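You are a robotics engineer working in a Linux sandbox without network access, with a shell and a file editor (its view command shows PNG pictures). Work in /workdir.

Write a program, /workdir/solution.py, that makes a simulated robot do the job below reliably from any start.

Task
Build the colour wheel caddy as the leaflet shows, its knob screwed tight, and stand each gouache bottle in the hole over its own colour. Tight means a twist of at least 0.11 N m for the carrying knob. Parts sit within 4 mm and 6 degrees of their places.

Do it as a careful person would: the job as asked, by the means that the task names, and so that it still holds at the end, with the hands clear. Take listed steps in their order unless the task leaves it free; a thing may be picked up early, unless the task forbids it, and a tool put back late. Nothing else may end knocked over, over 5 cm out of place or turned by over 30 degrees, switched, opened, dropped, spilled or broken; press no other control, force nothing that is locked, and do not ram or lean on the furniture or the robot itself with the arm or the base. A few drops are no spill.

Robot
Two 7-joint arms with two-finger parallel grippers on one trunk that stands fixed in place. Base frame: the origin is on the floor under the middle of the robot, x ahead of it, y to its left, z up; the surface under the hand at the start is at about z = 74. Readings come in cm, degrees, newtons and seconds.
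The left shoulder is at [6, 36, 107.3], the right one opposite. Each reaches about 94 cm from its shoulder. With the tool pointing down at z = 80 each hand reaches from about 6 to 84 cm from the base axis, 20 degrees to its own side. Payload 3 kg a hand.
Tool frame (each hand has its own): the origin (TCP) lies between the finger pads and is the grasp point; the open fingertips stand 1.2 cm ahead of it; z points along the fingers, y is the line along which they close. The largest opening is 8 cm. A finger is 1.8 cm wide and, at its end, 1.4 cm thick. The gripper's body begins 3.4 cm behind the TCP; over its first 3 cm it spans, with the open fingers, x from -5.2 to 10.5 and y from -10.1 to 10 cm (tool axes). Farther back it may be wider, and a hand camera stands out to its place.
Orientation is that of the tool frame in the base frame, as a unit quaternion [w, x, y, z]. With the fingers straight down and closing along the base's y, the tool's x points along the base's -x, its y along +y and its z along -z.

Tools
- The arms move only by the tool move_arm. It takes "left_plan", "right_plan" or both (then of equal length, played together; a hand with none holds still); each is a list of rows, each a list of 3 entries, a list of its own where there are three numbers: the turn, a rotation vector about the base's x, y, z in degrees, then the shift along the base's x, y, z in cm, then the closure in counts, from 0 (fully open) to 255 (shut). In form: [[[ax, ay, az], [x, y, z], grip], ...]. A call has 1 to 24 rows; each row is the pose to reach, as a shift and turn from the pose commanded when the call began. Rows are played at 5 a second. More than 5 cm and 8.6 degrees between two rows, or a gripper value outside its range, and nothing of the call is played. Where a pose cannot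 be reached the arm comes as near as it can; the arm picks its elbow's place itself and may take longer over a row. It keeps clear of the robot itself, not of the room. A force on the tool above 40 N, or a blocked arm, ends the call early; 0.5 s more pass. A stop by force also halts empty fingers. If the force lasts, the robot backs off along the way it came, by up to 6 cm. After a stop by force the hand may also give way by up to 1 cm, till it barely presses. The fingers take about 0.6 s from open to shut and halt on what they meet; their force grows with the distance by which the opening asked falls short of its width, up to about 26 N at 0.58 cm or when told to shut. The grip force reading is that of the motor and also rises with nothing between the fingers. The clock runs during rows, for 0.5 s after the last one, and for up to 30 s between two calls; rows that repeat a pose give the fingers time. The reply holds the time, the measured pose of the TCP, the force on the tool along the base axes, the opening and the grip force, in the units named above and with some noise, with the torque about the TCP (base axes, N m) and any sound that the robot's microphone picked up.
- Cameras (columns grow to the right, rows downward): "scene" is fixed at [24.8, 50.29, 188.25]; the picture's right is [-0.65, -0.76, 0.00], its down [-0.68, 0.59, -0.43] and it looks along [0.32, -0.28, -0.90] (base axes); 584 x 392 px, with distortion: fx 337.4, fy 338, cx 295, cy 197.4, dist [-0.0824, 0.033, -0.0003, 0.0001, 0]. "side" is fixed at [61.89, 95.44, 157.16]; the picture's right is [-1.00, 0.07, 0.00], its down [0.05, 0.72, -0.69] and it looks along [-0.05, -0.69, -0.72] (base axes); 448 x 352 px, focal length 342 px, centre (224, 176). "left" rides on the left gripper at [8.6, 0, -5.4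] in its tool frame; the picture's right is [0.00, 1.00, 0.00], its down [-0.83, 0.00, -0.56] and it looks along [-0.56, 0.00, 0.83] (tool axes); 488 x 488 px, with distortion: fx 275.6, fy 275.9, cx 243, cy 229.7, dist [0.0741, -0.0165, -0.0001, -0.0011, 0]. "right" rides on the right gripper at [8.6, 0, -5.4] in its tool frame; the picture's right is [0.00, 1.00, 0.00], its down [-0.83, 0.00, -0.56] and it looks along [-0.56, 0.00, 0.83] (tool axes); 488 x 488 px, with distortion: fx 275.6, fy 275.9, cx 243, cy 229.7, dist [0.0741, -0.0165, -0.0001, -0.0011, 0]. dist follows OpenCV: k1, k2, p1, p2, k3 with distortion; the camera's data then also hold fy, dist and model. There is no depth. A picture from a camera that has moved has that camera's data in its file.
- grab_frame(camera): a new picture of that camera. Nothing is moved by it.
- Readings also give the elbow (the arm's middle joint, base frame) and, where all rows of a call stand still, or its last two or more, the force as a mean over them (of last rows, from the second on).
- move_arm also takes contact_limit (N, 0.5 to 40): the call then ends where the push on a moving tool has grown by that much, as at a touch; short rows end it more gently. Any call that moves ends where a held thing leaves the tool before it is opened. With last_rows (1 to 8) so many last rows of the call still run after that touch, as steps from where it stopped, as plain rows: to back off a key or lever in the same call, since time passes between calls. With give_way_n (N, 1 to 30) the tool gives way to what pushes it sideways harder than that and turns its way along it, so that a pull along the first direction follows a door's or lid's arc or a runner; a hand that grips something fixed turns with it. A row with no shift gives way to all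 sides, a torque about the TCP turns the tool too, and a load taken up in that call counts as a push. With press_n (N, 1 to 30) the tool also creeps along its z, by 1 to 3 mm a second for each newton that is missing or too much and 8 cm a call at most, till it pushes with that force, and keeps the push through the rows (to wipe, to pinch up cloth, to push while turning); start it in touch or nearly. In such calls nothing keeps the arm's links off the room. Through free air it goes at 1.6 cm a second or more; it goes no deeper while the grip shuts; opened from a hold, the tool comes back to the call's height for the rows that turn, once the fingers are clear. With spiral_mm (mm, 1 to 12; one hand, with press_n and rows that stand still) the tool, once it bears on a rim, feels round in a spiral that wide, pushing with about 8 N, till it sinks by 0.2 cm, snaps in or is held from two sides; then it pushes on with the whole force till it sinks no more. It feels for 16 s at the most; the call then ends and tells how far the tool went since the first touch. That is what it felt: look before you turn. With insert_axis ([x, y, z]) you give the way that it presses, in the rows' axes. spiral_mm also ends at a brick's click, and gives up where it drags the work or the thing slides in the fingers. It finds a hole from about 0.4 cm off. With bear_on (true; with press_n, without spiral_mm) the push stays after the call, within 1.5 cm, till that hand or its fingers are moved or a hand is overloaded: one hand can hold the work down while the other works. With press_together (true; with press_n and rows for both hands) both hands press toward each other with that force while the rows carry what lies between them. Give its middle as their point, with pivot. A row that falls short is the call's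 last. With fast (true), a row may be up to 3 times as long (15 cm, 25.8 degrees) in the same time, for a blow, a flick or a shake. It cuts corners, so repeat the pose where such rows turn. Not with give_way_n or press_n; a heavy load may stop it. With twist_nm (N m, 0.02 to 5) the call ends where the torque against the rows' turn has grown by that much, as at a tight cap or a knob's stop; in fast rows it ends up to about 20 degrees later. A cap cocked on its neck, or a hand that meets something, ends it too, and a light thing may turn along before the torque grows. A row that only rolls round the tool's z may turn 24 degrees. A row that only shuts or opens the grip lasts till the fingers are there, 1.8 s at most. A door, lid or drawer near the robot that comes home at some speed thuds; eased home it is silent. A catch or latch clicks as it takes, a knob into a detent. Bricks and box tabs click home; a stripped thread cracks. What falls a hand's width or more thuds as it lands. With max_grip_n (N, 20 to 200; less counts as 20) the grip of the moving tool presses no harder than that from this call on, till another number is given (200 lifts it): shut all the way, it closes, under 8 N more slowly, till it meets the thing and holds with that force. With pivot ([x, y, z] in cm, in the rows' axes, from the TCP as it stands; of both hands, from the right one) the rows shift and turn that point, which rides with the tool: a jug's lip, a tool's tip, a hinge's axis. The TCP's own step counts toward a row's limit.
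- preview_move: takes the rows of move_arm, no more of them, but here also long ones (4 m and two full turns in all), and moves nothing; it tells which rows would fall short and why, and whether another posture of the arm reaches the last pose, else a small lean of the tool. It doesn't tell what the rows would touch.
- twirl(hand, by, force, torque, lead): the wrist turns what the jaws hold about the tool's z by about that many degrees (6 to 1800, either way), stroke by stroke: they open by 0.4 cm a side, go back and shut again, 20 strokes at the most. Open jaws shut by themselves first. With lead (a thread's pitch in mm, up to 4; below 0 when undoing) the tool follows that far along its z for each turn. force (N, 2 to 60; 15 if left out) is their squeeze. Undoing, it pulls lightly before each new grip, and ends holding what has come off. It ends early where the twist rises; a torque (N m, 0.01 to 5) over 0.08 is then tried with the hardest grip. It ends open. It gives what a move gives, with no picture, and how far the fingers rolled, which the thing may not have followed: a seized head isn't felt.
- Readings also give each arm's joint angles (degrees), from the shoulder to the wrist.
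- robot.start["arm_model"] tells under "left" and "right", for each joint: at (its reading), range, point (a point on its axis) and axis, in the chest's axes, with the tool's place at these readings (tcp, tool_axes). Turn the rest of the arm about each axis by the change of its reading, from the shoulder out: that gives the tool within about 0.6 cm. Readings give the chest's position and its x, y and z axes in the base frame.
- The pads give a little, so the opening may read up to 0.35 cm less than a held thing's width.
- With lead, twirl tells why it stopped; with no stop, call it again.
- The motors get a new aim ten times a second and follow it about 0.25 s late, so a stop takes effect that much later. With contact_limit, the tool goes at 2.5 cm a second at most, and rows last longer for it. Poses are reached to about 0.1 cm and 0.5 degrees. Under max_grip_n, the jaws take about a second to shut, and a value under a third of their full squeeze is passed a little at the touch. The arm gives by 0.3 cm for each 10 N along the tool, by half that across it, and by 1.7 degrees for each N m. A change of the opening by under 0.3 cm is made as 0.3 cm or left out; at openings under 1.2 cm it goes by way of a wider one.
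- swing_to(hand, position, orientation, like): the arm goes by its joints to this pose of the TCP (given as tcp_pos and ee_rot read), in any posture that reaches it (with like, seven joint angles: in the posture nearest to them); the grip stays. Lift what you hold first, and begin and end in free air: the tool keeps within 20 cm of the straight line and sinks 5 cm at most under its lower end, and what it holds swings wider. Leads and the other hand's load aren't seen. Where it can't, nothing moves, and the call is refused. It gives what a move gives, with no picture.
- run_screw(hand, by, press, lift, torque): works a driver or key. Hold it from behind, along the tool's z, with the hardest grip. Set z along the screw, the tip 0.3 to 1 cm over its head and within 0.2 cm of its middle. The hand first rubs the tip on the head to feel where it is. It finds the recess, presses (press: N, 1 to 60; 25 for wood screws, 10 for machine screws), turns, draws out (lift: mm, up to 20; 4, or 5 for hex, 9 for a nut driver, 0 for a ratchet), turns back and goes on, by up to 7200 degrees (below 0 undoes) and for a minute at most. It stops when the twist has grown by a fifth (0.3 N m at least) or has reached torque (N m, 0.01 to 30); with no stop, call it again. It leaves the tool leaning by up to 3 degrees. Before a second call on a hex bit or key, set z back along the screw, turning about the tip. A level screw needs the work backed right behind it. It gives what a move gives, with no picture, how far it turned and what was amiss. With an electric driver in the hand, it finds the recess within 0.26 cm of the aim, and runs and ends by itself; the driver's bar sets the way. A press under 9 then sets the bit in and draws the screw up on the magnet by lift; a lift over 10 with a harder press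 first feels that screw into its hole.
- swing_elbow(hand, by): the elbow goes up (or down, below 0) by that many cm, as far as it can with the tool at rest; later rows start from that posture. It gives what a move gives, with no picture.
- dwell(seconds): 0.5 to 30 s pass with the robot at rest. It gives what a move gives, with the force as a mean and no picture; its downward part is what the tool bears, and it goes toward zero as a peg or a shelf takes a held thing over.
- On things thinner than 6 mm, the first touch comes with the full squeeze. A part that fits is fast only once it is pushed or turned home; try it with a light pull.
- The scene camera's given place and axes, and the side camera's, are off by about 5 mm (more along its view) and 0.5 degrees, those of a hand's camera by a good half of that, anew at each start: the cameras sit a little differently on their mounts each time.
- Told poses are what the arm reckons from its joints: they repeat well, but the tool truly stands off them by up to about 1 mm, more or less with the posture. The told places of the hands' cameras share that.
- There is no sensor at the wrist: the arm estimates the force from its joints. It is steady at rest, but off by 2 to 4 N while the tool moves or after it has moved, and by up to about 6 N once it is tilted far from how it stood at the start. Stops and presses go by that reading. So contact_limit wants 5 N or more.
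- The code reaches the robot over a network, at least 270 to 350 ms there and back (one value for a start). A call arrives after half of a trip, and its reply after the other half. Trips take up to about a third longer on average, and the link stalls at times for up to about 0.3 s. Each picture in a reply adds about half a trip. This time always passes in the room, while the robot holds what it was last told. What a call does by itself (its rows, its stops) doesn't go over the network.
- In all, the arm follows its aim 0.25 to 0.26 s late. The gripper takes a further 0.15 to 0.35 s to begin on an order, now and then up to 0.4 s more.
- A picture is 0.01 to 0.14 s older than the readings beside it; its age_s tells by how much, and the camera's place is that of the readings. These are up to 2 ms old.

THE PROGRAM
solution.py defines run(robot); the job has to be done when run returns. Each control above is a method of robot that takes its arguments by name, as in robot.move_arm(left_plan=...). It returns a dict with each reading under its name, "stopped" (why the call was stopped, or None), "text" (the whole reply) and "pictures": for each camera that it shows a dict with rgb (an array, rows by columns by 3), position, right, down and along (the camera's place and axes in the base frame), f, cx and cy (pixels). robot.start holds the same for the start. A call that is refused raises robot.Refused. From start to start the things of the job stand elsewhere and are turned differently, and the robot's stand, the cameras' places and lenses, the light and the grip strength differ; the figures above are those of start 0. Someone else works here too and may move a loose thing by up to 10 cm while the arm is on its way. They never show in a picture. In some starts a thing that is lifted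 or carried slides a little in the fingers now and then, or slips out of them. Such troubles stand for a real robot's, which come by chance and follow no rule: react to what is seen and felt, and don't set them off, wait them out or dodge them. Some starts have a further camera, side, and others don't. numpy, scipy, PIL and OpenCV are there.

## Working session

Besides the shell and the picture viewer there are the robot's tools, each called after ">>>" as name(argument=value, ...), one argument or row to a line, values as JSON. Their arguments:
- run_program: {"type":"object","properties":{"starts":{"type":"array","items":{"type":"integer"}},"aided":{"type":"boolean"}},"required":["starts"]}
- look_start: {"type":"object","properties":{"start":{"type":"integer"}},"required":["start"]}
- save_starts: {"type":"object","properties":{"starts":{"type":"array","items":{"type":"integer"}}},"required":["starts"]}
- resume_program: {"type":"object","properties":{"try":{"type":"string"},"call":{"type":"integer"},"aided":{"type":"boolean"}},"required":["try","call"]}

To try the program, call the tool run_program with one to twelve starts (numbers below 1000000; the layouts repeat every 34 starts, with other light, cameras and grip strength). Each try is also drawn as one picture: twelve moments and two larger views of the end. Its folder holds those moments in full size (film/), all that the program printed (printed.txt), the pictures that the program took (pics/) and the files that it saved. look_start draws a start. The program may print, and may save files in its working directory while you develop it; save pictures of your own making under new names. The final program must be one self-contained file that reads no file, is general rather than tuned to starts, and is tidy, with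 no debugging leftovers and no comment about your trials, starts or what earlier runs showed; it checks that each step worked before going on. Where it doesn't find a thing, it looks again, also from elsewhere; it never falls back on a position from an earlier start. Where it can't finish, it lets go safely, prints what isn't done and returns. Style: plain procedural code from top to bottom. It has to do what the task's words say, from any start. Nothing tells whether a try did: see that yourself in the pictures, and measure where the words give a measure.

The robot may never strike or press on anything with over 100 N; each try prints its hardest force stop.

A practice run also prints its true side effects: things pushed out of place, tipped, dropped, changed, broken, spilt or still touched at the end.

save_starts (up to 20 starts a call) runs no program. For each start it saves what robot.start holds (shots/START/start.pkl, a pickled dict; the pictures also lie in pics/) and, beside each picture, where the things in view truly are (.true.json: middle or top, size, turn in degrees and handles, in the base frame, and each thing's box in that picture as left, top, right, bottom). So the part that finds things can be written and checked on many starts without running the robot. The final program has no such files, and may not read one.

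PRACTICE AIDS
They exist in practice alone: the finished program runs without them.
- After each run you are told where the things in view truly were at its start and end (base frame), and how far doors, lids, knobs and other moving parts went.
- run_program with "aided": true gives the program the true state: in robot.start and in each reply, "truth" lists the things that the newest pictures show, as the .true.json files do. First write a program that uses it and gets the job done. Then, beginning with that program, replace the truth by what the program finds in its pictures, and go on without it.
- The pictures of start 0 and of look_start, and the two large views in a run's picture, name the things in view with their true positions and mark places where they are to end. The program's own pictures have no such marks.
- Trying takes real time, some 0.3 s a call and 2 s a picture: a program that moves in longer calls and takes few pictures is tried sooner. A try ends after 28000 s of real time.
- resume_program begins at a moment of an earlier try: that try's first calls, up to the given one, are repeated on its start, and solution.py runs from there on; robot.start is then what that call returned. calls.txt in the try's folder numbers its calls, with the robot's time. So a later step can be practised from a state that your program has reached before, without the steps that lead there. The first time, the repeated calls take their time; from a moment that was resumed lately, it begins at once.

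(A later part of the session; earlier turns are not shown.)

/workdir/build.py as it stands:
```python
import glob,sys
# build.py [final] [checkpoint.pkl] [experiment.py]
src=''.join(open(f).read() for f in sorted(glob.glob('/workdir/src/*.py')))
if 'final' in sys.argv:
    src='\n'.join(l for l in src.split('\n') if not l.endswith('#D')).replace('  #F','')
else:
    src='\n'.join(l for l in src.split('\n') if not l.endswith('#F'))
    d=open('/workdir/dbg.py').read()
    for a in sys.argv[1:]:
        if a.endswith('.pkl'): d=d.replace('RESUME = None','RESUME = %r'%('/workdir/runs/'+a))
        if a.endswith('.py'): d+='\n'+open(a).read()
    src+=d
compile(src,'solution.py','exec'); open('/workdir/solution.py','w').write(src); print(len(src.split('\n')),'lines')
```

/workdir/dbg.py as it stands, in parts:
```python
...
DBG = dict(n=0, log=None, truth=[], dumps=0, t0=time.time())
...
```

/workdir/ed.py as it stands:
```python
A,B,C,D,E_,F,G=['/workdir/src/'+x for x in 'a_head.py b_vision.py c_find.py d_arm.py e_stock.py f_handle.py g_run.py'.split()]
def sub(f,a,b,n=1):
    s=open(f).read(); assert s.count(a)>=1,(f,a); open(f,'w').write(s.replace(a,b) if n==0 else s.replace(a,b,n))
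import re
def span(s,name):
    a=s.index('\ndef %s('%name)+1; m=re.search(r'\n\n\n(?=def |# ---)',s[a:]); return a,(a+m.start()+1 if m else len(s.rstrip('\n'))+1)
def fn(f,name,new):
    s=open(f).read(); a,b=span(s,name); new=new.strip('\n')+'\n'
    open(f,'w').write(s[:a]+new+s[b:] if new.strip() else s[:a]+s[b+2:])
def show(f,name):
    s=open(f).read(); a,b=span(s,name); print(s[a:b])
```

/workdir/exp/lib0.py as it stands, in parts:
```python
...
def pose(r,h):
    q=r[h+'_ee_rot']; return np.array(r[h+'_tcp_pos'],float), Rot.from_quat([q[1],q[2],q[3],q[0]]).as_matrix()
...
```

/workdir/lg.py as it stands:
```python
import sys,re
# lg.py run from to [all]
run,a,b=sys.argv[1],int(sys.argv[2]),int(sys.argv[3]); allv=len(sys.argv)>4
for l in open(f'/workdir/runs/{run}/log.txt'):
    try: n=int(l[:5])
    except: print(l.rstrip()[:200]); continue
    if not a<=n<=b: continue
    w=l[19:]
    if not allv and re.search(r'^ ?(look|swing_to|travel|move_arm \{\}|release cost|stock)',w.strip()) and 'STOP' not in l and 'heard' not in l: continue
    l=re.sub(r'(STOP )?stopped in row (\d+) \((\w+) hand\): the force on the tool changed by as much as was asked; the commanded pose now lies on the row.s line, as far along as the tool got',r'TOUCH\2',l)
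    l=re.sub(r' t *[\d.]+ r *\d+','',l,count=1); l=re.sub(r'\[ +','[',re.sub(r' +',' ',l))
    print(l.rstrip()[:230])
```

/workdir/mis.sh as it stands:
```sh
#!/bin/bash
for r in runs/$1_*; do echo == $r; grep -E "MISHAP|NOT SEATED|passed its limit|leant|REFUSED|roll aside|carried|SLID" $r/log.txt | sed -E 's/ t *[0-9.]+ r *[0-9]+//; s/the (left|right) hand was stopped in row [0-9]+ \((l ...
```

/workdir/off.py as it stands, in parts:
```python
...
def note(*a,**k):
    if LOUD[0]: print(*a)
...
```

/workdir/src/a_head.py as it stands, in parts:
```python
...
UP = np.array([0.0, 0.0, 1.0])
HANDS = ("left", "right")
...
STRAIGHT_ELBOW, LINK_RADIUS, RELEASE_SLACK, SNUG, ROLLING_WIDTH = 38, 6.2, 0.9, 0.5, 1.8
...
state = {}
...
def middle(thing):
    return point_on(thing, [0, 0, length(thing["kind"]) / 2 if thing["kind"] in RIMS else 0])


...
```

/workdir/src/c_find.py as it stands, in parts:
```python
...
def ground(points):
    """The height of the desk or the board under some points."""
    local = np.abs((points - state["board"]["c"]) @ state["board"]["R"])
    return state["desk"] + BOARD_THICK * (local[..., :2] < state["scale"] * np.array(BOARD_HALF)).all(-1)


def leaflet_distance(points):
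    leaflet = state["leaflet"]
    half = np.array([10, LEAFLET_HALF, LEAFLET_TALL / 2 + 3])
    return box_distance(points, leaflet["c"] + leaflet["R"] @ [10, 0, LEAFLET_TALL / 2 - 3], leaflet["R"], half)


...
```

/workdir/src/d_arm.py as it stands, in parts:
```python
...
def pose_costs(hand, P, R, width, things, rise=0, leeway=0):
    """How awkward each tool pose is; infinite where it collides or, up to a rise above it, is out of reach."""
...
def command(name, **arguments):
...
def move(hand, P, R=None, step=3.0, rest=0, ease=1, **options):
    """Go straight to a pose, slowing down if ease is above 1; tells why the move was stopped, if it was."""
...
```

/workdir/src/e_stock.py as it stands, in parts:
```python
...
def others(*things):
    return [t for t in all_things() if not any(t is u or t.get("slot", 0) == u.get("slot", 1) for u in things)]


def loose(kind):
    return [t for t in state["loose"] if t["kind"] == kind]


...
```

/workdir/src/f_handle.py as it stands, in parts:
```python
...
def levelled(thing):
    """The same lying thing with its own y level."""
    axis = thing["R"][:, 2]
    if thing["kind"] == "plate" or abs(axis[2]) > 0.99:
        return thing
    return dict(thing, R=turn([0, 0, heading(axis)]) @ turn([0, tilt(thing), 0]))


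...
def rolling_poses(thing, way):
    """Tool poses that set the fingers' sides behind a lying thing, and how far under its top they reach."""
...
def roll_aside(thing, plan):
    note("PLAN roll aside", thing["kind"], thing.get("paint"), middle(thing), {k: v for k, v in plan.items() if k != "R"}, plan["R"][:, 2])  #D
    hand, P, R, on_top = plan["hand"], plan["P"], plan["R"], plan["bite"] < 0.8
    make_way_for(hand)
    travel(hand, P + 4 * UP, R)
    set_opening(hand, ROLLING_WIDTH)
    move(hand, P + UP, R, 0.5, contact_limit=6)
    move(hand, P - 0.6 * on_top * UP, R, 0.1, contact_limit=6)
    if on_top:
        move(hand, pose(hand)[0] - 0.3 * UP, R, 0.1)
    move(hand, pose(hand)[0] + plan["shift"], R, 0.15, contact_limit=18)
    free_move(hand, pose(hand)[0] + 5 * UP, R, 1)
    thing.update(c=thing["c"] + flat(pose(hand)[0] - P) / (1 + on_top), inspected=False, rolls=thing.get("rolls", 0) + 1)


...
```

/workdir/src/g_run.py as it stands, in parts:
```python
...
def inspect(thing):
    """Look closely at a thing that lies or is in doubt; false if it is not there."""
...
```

```bash
cd /workdir; ./mis.sh 050 130 | grep -v -E "REFUSED|SLID"; python3 lg.py 050_start235 536 640 | grep -v -E "stock|seated| base | plate |hold|CHECK" | cut -c1-250 | head -40; grep -h -A30 "PLAN pillar.*tilt 9" runs/050*/log.txt | grep -E "PLAN pillar.*tilt 9" | cut -c20-170
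```

```text
== runs/050_start217
 515 MISHAP no way to set the bottle down as it is held
 520 MISHAP the bottle has slipped out of the fingers
 614 MISHAP the bottle has slipped out of the fingers
 807 MISHAP the held thing left the tool
 808 MISHAP the bottle has slipped out of the fingers
== runs/050_start222
 796 MISHAP the bottle is not where it was
== runs/050_start224
== runs/050_start235
 520 PLAN roll aside bottle yellow [ 79.42 -19.22  77.06] {'hand': 'right', 'P': ([ 76.76, -17.42,  77.06]), 'bite': (2.7278056611
== runs/050_start238
 790 MISHAP the bottle is not where it was
== runs/050_start247
 802 PLAN roll aside bottle blue [ 80.08 -18.4   76.71] {'hand': 'right', 'P': ([ 77.89, -16.56,  78.61]), 'bite': (0.942674981577
== runs/050_start249
 737 PLAN roll aside bottle purple [ 80.1  -14.96  76.16] {'hand': 'right', 'P': ([ 77.59, -13.53,  78.16]), 'bite': (0.9056455375
 760 PLAN roll aside bottle purple [ 82.56 -14.75  76.16] {'cost': (-14.947676795073777), 'hand': 'right', 'P': ([ 84.83, -12.97, 
== runs/050_start253
 695 MISHAP the bottle is not where it was
 536 follow bottle yellow [84.79 -19.67 76.64] moved [-0.89 0.08 0.17] tilt 90.8 score 0.62 TRUE[yellow e[-0.01 0.03 -0.06] tilt 90.8/91]
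 536 XX in gutter yellow [(([84.79, -19.67, 76.46]), (2.2588459581249167), ([17.52, -23.92, -1.22]))]
 536 PLAN bottle yellow [84.79 -19.67 76.46] tilt 90 right ((8.8, 75, 0.48, 2.0), (180)) cost 9.2 None [44. -10. 74.92] 0.0
 540 follow bottle yellow [84.77 -19.84 76.78] moved [-0.02 -0.17 0.32] tilt 90.2 score 0.72 TRUE[yellow e[-0.03 -0.14 0.08] tilt 90.2/91]
 540 follow bottle blue [82.83 -4.88 80.42] moved [-0.04 0.24 0.05] tilt 0.0 score 0.72 TRUE[blue e[0.03 0.42 0.02] tilt 0.0/0]
 542 follow bottle yellow [84.77 -19.81 76.77] moved [-0.01 0.03 -0.01] tilt 90.4 score 0.70 TRUE[yellow e[-0.03 -0.11 0.07] tilt 90.4/91]
 543 move_arm {'contact_limit': 9} r [84.4, -23.56, 77.24] F [1.8, 1.8, 2.7] w 4.49
 544 at grip [0.01 0.06 -0.01] 0.68 TRUE[yellow e[-0.03 -0.05 0.06] tilt 91.0/91] tcp err [-0.07 -0.03 0.02]
 554 move_arm {'contact_limit': 7} r [44.32, -9.4, 86.62] F [-2.0, -0.1, 1.7] w 2.31
 556 move_arm {'contact_limit': 7} r [44.29, -9.38, 84.29] F [-1.6, -0.9, 0.7] w 2.31
 557 move_arm {'contact_limit': 6} r [44.28, -9.4, 83.74] F [-1.0, -1.4, 1.5] w 2.31 TOUCH8
 558 move_arm {'contact_limit': 6} r [44.28, -9.4, 83.74] F [-1.0, -1.5, 1.4] w 2.31 TOUCH3
 558 touch down [-0. -0.01 0.11]
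 562 follow bottle yellow [44.06 -10.02 79.92] moved [0.06 -0.02 0.11] tilt 0.0 score 0.72 TRUE[yellow e[0.06 0.08 0.02] tilt 0.0/0]
 562 PLAN bottle yellow [44.06 -10.02 79.92] tilt 0 right ((9.55, 10, 0, 1.8), (45)) cost 2.7 yellow [68.29 10.8 76.84] 0.0
 566 follow bottle yellow [44.05 -10.02 79.67] moved [-0.01 -0.01 -0.26] tilt 0.0 score 0.70 TRUE[yellow e[0.05 0.08 -0.23] tilt 0.0/0]
 568 follow bottle yellow [44.03 -10.04 79.75] moved [-0.02 -0.02 0.09] tilt 0.0 score 0.64 TRUE[yellow e[0.03 0.06 -0.15] tilt 0.0/0]
 569 move_arm {'contact_limit': 9} r [44.03, -10.08, 84.27] F [0.7, -0.8, 2.3] w 4.28
 570 at grip [-0.04 -0.02 0.12] 0.62 TRUE[yellow e[-0.01 0.04 -0.02] tilt 0.0/0] tcp err [0. -0.04 0.06]
 580 move_arm {'contact_limit': 8} r [68.25, 10.89, 93.72] F [3.7, -0.8, 1.6] w 2.35
 581 move_arm {'contact_limit': 8} r [68.24, 10.83, 92.76] F [1.9, -0.9, 0.6] w 2.35
 583 move_arm {'contact_limit': 8} r [68.23, 10.85, 92.27] F [0.9, -1.1, 1.0] w 2.35
 584 move_arm {'contact_limit': 8} r [68.37, 10.88, 91.99] F [1.6, -0.5, 0.8] w 2.35
 585 move_arm {'contact_limit': 6} r [68.32, 10.85, 89.4] F [2.0, 2.1, 1.7] w 2.35
 586 move_arm {'contact_limit': 6} r [68.29, 10.86, 86.86] F [0.5, -0.2, 2.6] w 2.35
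 587 move_arm {'contact_limit': 6} r [68.23, 10.88, 86.1] F [2.9, 0.6, 2.2] w 2.35 TOUCH12
 588 move_arm {'contact_limit': 6} r [68.23, 10.87, 86.1] F [2.5, 0.6, 2.8] w 2.35 TOUCH5
 588 feel [0. 0. 0.] at [-0.07 0.01 -0.1 ] tool [0.05 0.05] [2.5, 0.6, 2.8]
 594 PLAN bottle teal [67.67 -20.31 80.45] tilt 0 right ((9.0, -20, 0, 1.8), (15)) cost 1.1 teal [60.73 5.27 76.8 ] 0.0
 597 follow bottle teal [67.72 -20.36 80.41] moved [0.04 -0.06 -0.03] tilt 0.0 score 0.74 TRUE[teal e[0.02 0.04 0.01] tilt 0.0/0]
 599 follow bottle teal [67.72 -20.36 80.43] moved [0.01 0. 0.02] tilt 0.0 score 0.66 TRUE[teal e[0.02 0.04 0.03] tilt 0.0/0]
 600 move_arm {'contact_limit': 9} r [67.76, -20.42, 84.3] F [1.1, 2.4, 1.6] w 4.28
 601 at grip [-0.06 -0.03 0.05] 0.59 TRUE[teal e[-0.03 0.01 0.08] tilt 0.0/0] tcp err [0.04 -0.06 -0.05]
 611 move_arm {'contact_limit': 8} r [60.72, 5.29, 93.08] F [3.3, 0.3, 2.5] w 2.38
 612 move_arm {'contact_limit': 8} r [60.78, 5.31, 92.19] F [3.1, 0.7, 3.2] w 2.38
 614 move_arm {'contact_limit': 8} r [60.74, 5.26, 91.72] F [1.6, 0.6, 3.7] w 2.38
 615 move_arm {'contact_limit': 8} r [60.73, 5.27, 91.43] F [1.4, 0.0, 4.2] w 2.38
 616 move_arm {'contact_limit': 6} r [60.76, 5.28, 88.82] F [1.4, 0.0, 1.3] w 2.38
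 617 move_arm {'contact_limit': 6} r [60.81, 5.31, 86.44] F [0.4, 1.3, 4.4] w 2.38
 618 move_arm {'contact_limit': 6} r [60.82, 5.32, 86.39] F [0.3, 0.7, 1.2] w 2.38 TOUCH5
PLAN pillar None [55.09  5.   74.57] tilt 90 left ((4.6, 69, (0.8509755574261948), 2.0), (180)) cost 9.8 None [46.   10.   73.59] 0.0
PLAN pillar None [52.15 29.6  75.65] tilt 90 left ((4.6, 69, (0.8160801380741275), 2.0), (180)) cost 10.8 None [38.   22.   74.92] 0.0
PLAN pillar None [44.14 26.66 74.75] tilt 90 left ((4.6, 75, (0.7470274519823346), 2.0), (180)) cost 11.9 None [40. 10. 74.] 0.0
PLAN pillar None [68.68 46.2  75.31] tilt 90 left ((4.6, 69, (0.8279502707027399), 2.0), (180)) cost 10.3 None [38.    6.   74.58] 0.0
PLAN pillar None [55.95 40.82 74.73] tilt 90 left ((4.6, 69, (0.798059184029562), 2.0), (180)) cost 10.2 None [40.    0.   73.97] 0.0
PLAN pillar None [47.01 32.39 73.9 ] tilt 90 left ((4.6, 69, (0.8277867733570687), 2.0), (180)) cost 11.9 None [44.   10.   73.18] 0.0
```

```bash
cd /workdir; ls runs/050_start249/c_07*; cat > x_gutter2.py <<'E'

def into_gutter(paint):
    command("dwell", seconds=0.5)
    thing = [t for t in loose("bottle") if t["paint"] == paint][0]
    board = state["board"]; thing.update(levelled(thing))
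    way = thing["R"][:, 1] * np.sign(thing["R"][:, 1] @ board["R"][:, 0])
    P, R, bite = rolling_poses(thing, way)
    cost = {h: sum(pose_costs(h, P + k * 2.2 * way, R, ROLLING_WIDTH, others(thing), 5) for k in (0, .5, 1)) + 99 * (bite < 1.5) for h in HANDS}
    h = min(HANDS, key=lambda h: cost[h].min()); k = cost[h].argmin()
    if cost[h].min() > 90: return note("XX no roll", paint, loud=2)
    roll_aside(thing, dict(hand=h, P=P[k], R=R[k], bite=bite[k], shift=2.2 * way))
    thing.update(rolls=0, moves=0, c=thing["c"] + 1.5 * way - 0.6 * UP)
    inspect(thing)
    note("XX in gutter", paint, [(middle(t), leaflet_distance(middle(t)), middle(t) - state["base"]["c"]) for t in loose("bottle") if t["paint"] == paint], loud=2)
    return True

_advance = advance
def advance(slots):
    if slots[0] not in DBG.setdefault("gut", []):
        DBG["gut"].append(slots[0])
        if into_gutter(slots[0]): return
    return _advance(slots)
E
python3 build.py 050_start249/c_0754.pkl x_gutter2.py; python3 lg.py 050_start249 737 754 | cut -c1-330 | head -8
```

```text
runs/050_start249/c_0711.pkl
runs/050_start249/c_0754.pkl
runs/050_start249/c_0767.pkl
2333 lines
 737 follow bottle purple [80.1 -14.96 76.12] moved [0.05 -0.11 -0.04] tilt 88.0 score 0.73 TRUE[purple e[0. -0.06 -0.08] tilt 88.0/90]
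 737 PLAN roll aside bottle purple [80.1 -14.96 76.16] {'hand': 'right', 'P': ([77.59, -13.53, 78.16]), 'bite': (0.905645537501897), 'shift': ([4.79, 0.35, 0. ])} [0.17 0.01 -0.98]
 742 move_arm {'contact_limit': 6} r [77.62, -13.52, 79.17] F [0.4, 2.4, -0.2] w 1.83
 743 move_arm {'contact_limit': 6} r [77.57, -13.55, 78.14] F [-0.6, 1.6, 0.5] w 1.83
 744 move_arm {'contact_limit': 18} r [82.58, -13.12, 78.99] F [-1.8, 1.1, 13.1] w 1.83
 754 follow bottle purple [89.21 -14.35 74.99] moved [2.64 0.09 -0.57] tilt 90.9 score 0.34 TRUE[purple e[6.61 0.35 -1.21] tilt 90.9/90]
 754 XX in gutter purple [(([82.57, -14.76, 76.12]), (6.005959560676725), ([18.26, -16.51, -0.66]))]
 754 CHECKPOINT ['pink']
```

>>> resume_program(
  try="050_start249",
  call=754,
  aided=true,
)

```text
start 249: the program ran to its end; ended at 1823 s after 144 calls; force stops 0; side effects: none; picture: runs/051_start249/film.png
truly, at the start (base frame, cm): colour wheel base middle [64.3, 1.8, 79.4], turned -180.0 degrees; spacer pillar middle [40.5, 38.0, 76.8], turned 36.0 degrees; spacer pillar middle [47.3, 17.2, 76.8], turned 137.0 degrees; spacer pillar middle [55.9, 40.8, 74.8], turned 10.0 degrees; spacer pillar middle [44.7, 1.6, 76.8], turned 4.0 degrees; guide plate middle [70.3, 32.1, 75.7], turned 176.0 degrees; red gouache bottle middle [71.7, -47.4, 76.3], turned -9.0 degrees; orange gouache bottle middle [78.3, 9.1, 79.6], turned 69.0 degrees; yellow gouache bottle middle [63.4, -28.5, 79.6], turned -86.0 degrees; green gouache bottle middle [76.8, -40.7, 79.6], turned -95.0 degrees; teal gouache bottle middle [71.7, -35.7, 79.6], turned -127.0 degrees; blue gouache bottle middle [76.7, -22.3, 79.6], turned 124.0 degrees; purple gouache bottle middle [85.6,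 -32.6, 79.6], turned -149.0 degrees; pink gouache bottle middle [76.0, -27.7, 79.6], turned -8.0 degrees; carrying knob middle [47.9, -21.4, 75.6], turned 93.0 degrees; caddy project board middle [66.6, -1.7, 74.9], turned -86.0 degrees
truly, at the end (base frame, cm): colour wheel base middle [64.3, 1.8, 79.4], turned -180.0 degrees; spacer pillar middle [61.9, 4.1, 78.8], turned 157.0 degrees; spacer pillar middle [66.7, -0.6, 78.8], turned -132.0 degrees; spacer pillar middle [66.7, 4.2, 78.8], turned 106.0 degrees; spacer pillar middle [61.9, -0.6, 78.8], turned -31.0 degrees; guide plate middle [64.3, 1.7, 81.9], turned -180.0 degrees; red gouache bottle middle [64.3, -5.1, 80.9], turned 162.0 degrees; orange gouache bottle middle [69.1, -3.1, 80.9], turned 99.0 degrees; yellow gouache bottle middle [71.0, 1.8, 80.9], turned 35.0 degrees; green gouache bottle middle [69.1, 6.5, 80.9], turned -49.0 degrees; teal gouache bottle middle [64.2, 8.6, 80.9], turned -6.0 degrees; blue gouache bottle middle [59.5, 6.5, 80.9], turned -117.0 degrees; purple gouache bottle middle [57.5, 1.7, 80.9], turned -127.0 degrees; pink gouache bottle middle [59.5, -3.1, 80.9], turned 11.0 degrees; carrying knob middle [64.3, 1.8, 86.2], turned -150.0 degrees
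 770 t1453.7 r1605 XX in gutter purple [(([ 86.38, -14.36,  75.56]), (2.330889788363846), ([ 22.06, -16.11,  -1.22]))]
built 14 calls 898 real 2040
```

```bash
cd /workdir; python3 lg.py 051_start249 770 860 | grep -v -E "stock|seated| base | plate |hold|CHECK" | cut -c1-290 | head -30
```

```text
 770 follow bottle purple [86.38 -14.36 75.63] moved [0.09 0.12 0.11] tilt 90.4 score 0.65 TRUE[purple e[-0.02 0.04 0.03] tilt 90.4/90]
 770 XX in gutter purple [(([86.38, -14.36, 75.56]), (2.330889788363846), ([22.06, -16.11, -1.22]))]
 770 PLAN roll aside bottle purple [86.38 -14.36 75.56] {'cost': (-8.209745310557626), 'hand': 'right', 'P': ([87.39, -12.62, 78.16]), 'shift': ([-3.97, -0.46, -0. ]), 'bite': (0.4916066516349673)} [0.64 0.07 -0.77]
 774 move_arm {'contact_limit': 6} r [87.37, -12.64, 79.12] F [2.2, 1.6, 0.7] w 1.81
 775 move_arm {'contact_limit': 6} r [87.42, -12.6, 77.56] F [1.2, 1.9, 0.9] w 1.81
 777 move_arm {'contact_limit': 18} r [85.99, -12.82, 78.56] F [1.5, 2.7, 3.2] w 1.81 TOUCH14
 786 follow bottle purple [86.02 -14.39 75.55] moved [0.35 0.06 -0.01] tilt 89.4 score 0.69 TRUE[purple e[0.02 0.01 -0.05] tilt 89.4/90]
 786 PLAN roll aside bottle purple [86.02 -14.39 75.56] {'cost': (-8.807593076839723), 'hand': 'right', 'P': ([87.03, -12.66, 78.16]), 'shift': ([-3.97, -0.46, -0. ]), 'bite': (0.49160665163489625)} [0.64 0.07 -0.77]
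 790 move_arm {'contact_limit': 6} r [87.07, -12.66, 79.21] F [0.1, 2.0, 0.8] w 1.78
 791 move_arm {'contact_limit': 6} r [87.08, -12.6, 77.8] F [2.7, 0.8, 4.9] w 1.76
 793 move_arm {'contact_limit': 18} r [85.41, -12.77, 79.03] F [1.9, 1.3, 3.7] w 1.78 TOUCH15
 802 follow bottle purple [85.95 -14.24 75.57] moved [0.74 0.22 0.01] tilt 89.5 score 0.69 TRUE[purple e[0.05 -0.04 -0.03] tilt 89.5/90]
 802 PLAN roll aside bottle purple [85.95 -14.24 75.56] {'cost': (-8.880803120041424), 'hand': 'right', 'P': ([86.97, -12.52, 78.16]), 'shift': ([-3.98, -0.42, -0. ]), 'bite': (0.49160665163489625)} [0.64 0.07 -0.77]
 806 move_arm {'contact_limit': 6} r [87.03, -12.54, 79.18] F [-0.5, 1.5, -0.3] w 1.83
 807 move_arm {'contact_limit': 6} r [87.01, -12.57, 77.93] F [1.9, 1.1, 1.9] w 1.83 TOUCH17
 809 move_arm {'contact_limit': 18} r [84.36, -12.6, 79.22] F [0.9, 0.3, 5.4] w 1.83 TOUCH20
 818 follow bottle purple [84.48 -14.38 76.16] moved [-0.14 -0.09 0.6 ] tilt 89.6 score 0.68 TRUE[purple e[-0.02 0.02 -0.04] tilt 89.6/90]
 818 PLAN roll aside bottle purple [84.48 -14.38 76.16] {'cost': (-13.594089850154804), 'hand': 'right', 'P': ([86.74, -12.58, 77.16]), 'shift': ([-4.29, -0.36, -0. ]), 'bite': (2.008455963790311)} [0.34 0.03 -0.94]
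 822 move_arm {'contact_limit': 6} r [86.75, -12.57, 78.18] F [-1.0, 1.8, -0.4] w 1.78
 823 move_arm {'contact_limit': 6} r [86.71, -12.56, 77.13] F [0.8, 0.5, 1.1] w 1.78
 824 move_arm {'contact_limit': 18} r [82.49, -12.87, 77.14] F [1.4, 1.0, 1.2] w 1.78
 833 follow bottle purple [80.19 -14.76 76.15] moved [0.03 -0. -0.01] tilt 89.1 score 0.67 TRUE[purple e[-0.01 -0.06 -0.05] tilt 89.1/90]
 833 PLAN bottle purple [80.19 -14.76 76.16] tilt 90 right ((8.8, 75, 0.48, 2.0), (187)) cost 9.8 None [42. -10. 73.97] 0.0
 836 follow bottle purple [80.19 -14.76 76.15] moved [0. 0.01 -0. ] tilt 89.9 score 0.75 TRUE[purple e[-0.01 -0.06 -0.05] tilt 89.9/90]
 838 follow bottle purple [80.18 -14.76 76.18] moved [-0.01 -0. 0.02] tilt 89.9 score 0.70 TRUE[purple e[-0.02 -0.06 -0.02] tilt 89.9/90]
 839 move_arm {'contact_limit': 9} r [80.43, -18.62, 76.59] F [-0.7, 0.3, 1.2] w 4.6
 840 at grip [-0.01 -0.01 0.04] 0.67 TRUE[purple e[-0.03 -0.06 -0. ] tilt 90.0/90] tcp err [-0.02 -0.06 -0.04]
 850 move_arm {'contact_limit': 7} r [42.45, -10.29, 85.89] F [1.1, -1.6, -0.2] w 2.44
 852 move_arm {'contact_limit': 7} r [42.45, -10.27, 83.49] F [0.0, -2.4, -0.8] w 2.44
 853 move_arm {'contact_limit': 6} r [42.39, -10.29, 82.9] F [-1.1, -1.7, -0.1] w 2.44 TOUCH9
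```

```bash
cd /workdir; python3 - <<'E'
from ed import *
sub(F,'''    move(hand, pose(hand)[0] + plan["shift"], R, 0.15, contact_limit=18)
''','''    climb = max(ground(middle(thing) + plan["shift"]) - ground(middle(thing)), 0)
    for target in pose(hand)[0] + np.outer([0.5, 1], plan["shift"]) + 0.6 * climb * UP:
        if move(hand, target, R, 0.15, contact_limit=27 if climb else 18):
            break
''')
E
python3 build.py 050_start249/c_0754.pkl x_gutter2.py
```

```text
2336 lines
```

>>> resume_program(
  try="050_start249",
  call=754,
  aided=true,
)

```text
start 249: the program ran to its end; ended at 1703 s after 117 calls; force stops 0; side effects: none; picture: runs/052_start249/film.png
truly, at the start (base frame, cm): colour wheel base middle [64.3, 1.8, 79.4], turned -180.0 degrees; spacer pillar middle [40.5, 38.0, 76.8], turned 36.0 degrees; spacer pillar middle [47.3, 17.2, 76.8], turned 137.0 degrees; spacer pillar middle [55.9, 40.8, 74.8], turned 10.0 degrees; spacer pillar middle [44.7, 1.6, 76.8], turned 4.0 degrees; guide plate middle [70.3, 32.1, 75.7], turned 176.0 degrees; red gouache bottle middle [71.7, -47.4, 76.3], turned -9.0 degrees; orange gouache bottle middle [78.3, 9.1, 79.6], turned 69.0 degrees; yellow gouache bottle middle [63.4, -28.5, 79.6], turned -86.0 degrees; green gouache bottle middle [76.8, -40.7, 79.6], turned -95.0 degrees; teal gouache bottle middle [71.7, -35.7, 79.6], turned -127.0 degrees; blue gouache bottle middle [76.7, -22.3, 79.6], turned 124.0 degrees; purple gouache bottle middle [85.6, -32.6, 79.6], turned -149.0 degrees; pink gouache bottle middle [76.0, -27.7, 79.6], turned -8.0 degrees; carrying knob middle [47.9, -21.4, 75.6], turned 93.0 degrees; caddy project board middle [66.6, -1.7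, 74.9], turned -86.0 degrees
truly, at the end (base frame, cm): colour wheel base middle [64.3, 1.8, 79.4], turned -180.0 degrees; guide plate middle [64.3, 1.7, 81.9], turned -180.0 degrees; red gouache bottle middle [64.3, -5.1, 80.9], turned 162.0 degrees; orange gouache bottle middle [69.2, -3.1, 80.9], turned 99.0 degrees; yellow gouache bottle middle [71.1, 1.8, 80.9], turned 35.0 degrees; green gouache bottle middle [69.1, 6.5, 80.9], turned -49.0 degrees; teal gouache bottle middle [64.3, 8.6, 80.9], turned -6.0 degrees; blue gouache bottle middle [59.5, 6.5, 80.9], turned -117.0 degrees; purple gouache bottle middle [57.5, 1.7, 80.9], turned -48.0 degrees; pink gouache bottle middle [59.5, -3.1, 80.9], turned 11.0 degrees; carrying knob middle [64.3, 1.8, 86.2], turned -150.0 degrees
 771 t1454.8 r  36 XX in gutter purple [(([ 86.41, -14.35,  75.56]), (2.2982483826966877), ([ 22.1 , -16.1 ,  -1.22]))]
built 14 calls 871 real 372
```

```bash
cd /workdir; python3 lg.py 052_start249 770 860 | grep -E "PLAN|limit': (27|18)" | cut -c1-250 | head -30
```

```text
 771 PLAN roll aside bottle purple [86.41 -14.35 75.56] {'cost': (-8.145717373400833), 'hand': 'right', 'P': ([86.23, -12.75, 78.56]), 'shift': ([-3.97, -0.46, -0. ]), 'bite': (0.008455963790453325)} [0.34 0.04 -0.94]
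 778 move_arm {'contact_limit': 27} r [84.28, -13.03, 78.54] F [0.5, 2.4, -0.1] w 1.81
 779 move_arm {'contact_limit': 27} r [82.33, -13.21, 78.92] F [1.3, 1.6, 1.1] w 1.81
 788 PLAN roll aside bottle purple [86.09 -14.34 75.56] {'cost': (-8.524768444600614), 'hand': 'right', 'P': ([87.08, -12.6 , 78.16]), 'shift': ([-3.97, -0.49, -0. ]), 'bite': (0.4916066516349247)} [0.64 0.08 -0.77]
 795 move_arm {'contact_limit': 27} r [85.39, -12.74, 78.51] F [4.9, 0.3, 14.0] w 1.74
 796 move_arm {'contact_limit': 27} r [83.51, -12.94, 78.46] F [10.0, 0.5, 19.5] w 1.76
 806 PLAN bottle purple [81.88 -14.67 76.16] tilt 90 right ((8.8, 75, 0.48, 0.9), (193)) cost 13.6 None [42. -10. 73.97] 0.0
 831 PLAN bottle purple [42.06 -10.14 78.86] tilt 0 right ((9.55, 0, 0, 1.8), (75)) cost 2.4 purple [57.52 1.72 75.9 ] 0.0
```

```bash
cd /workdir; python3 build.py; df -h /workdir | tail -1
```

```text
2313 lines
/dev/vda        252G   20G   62G  24% /
```

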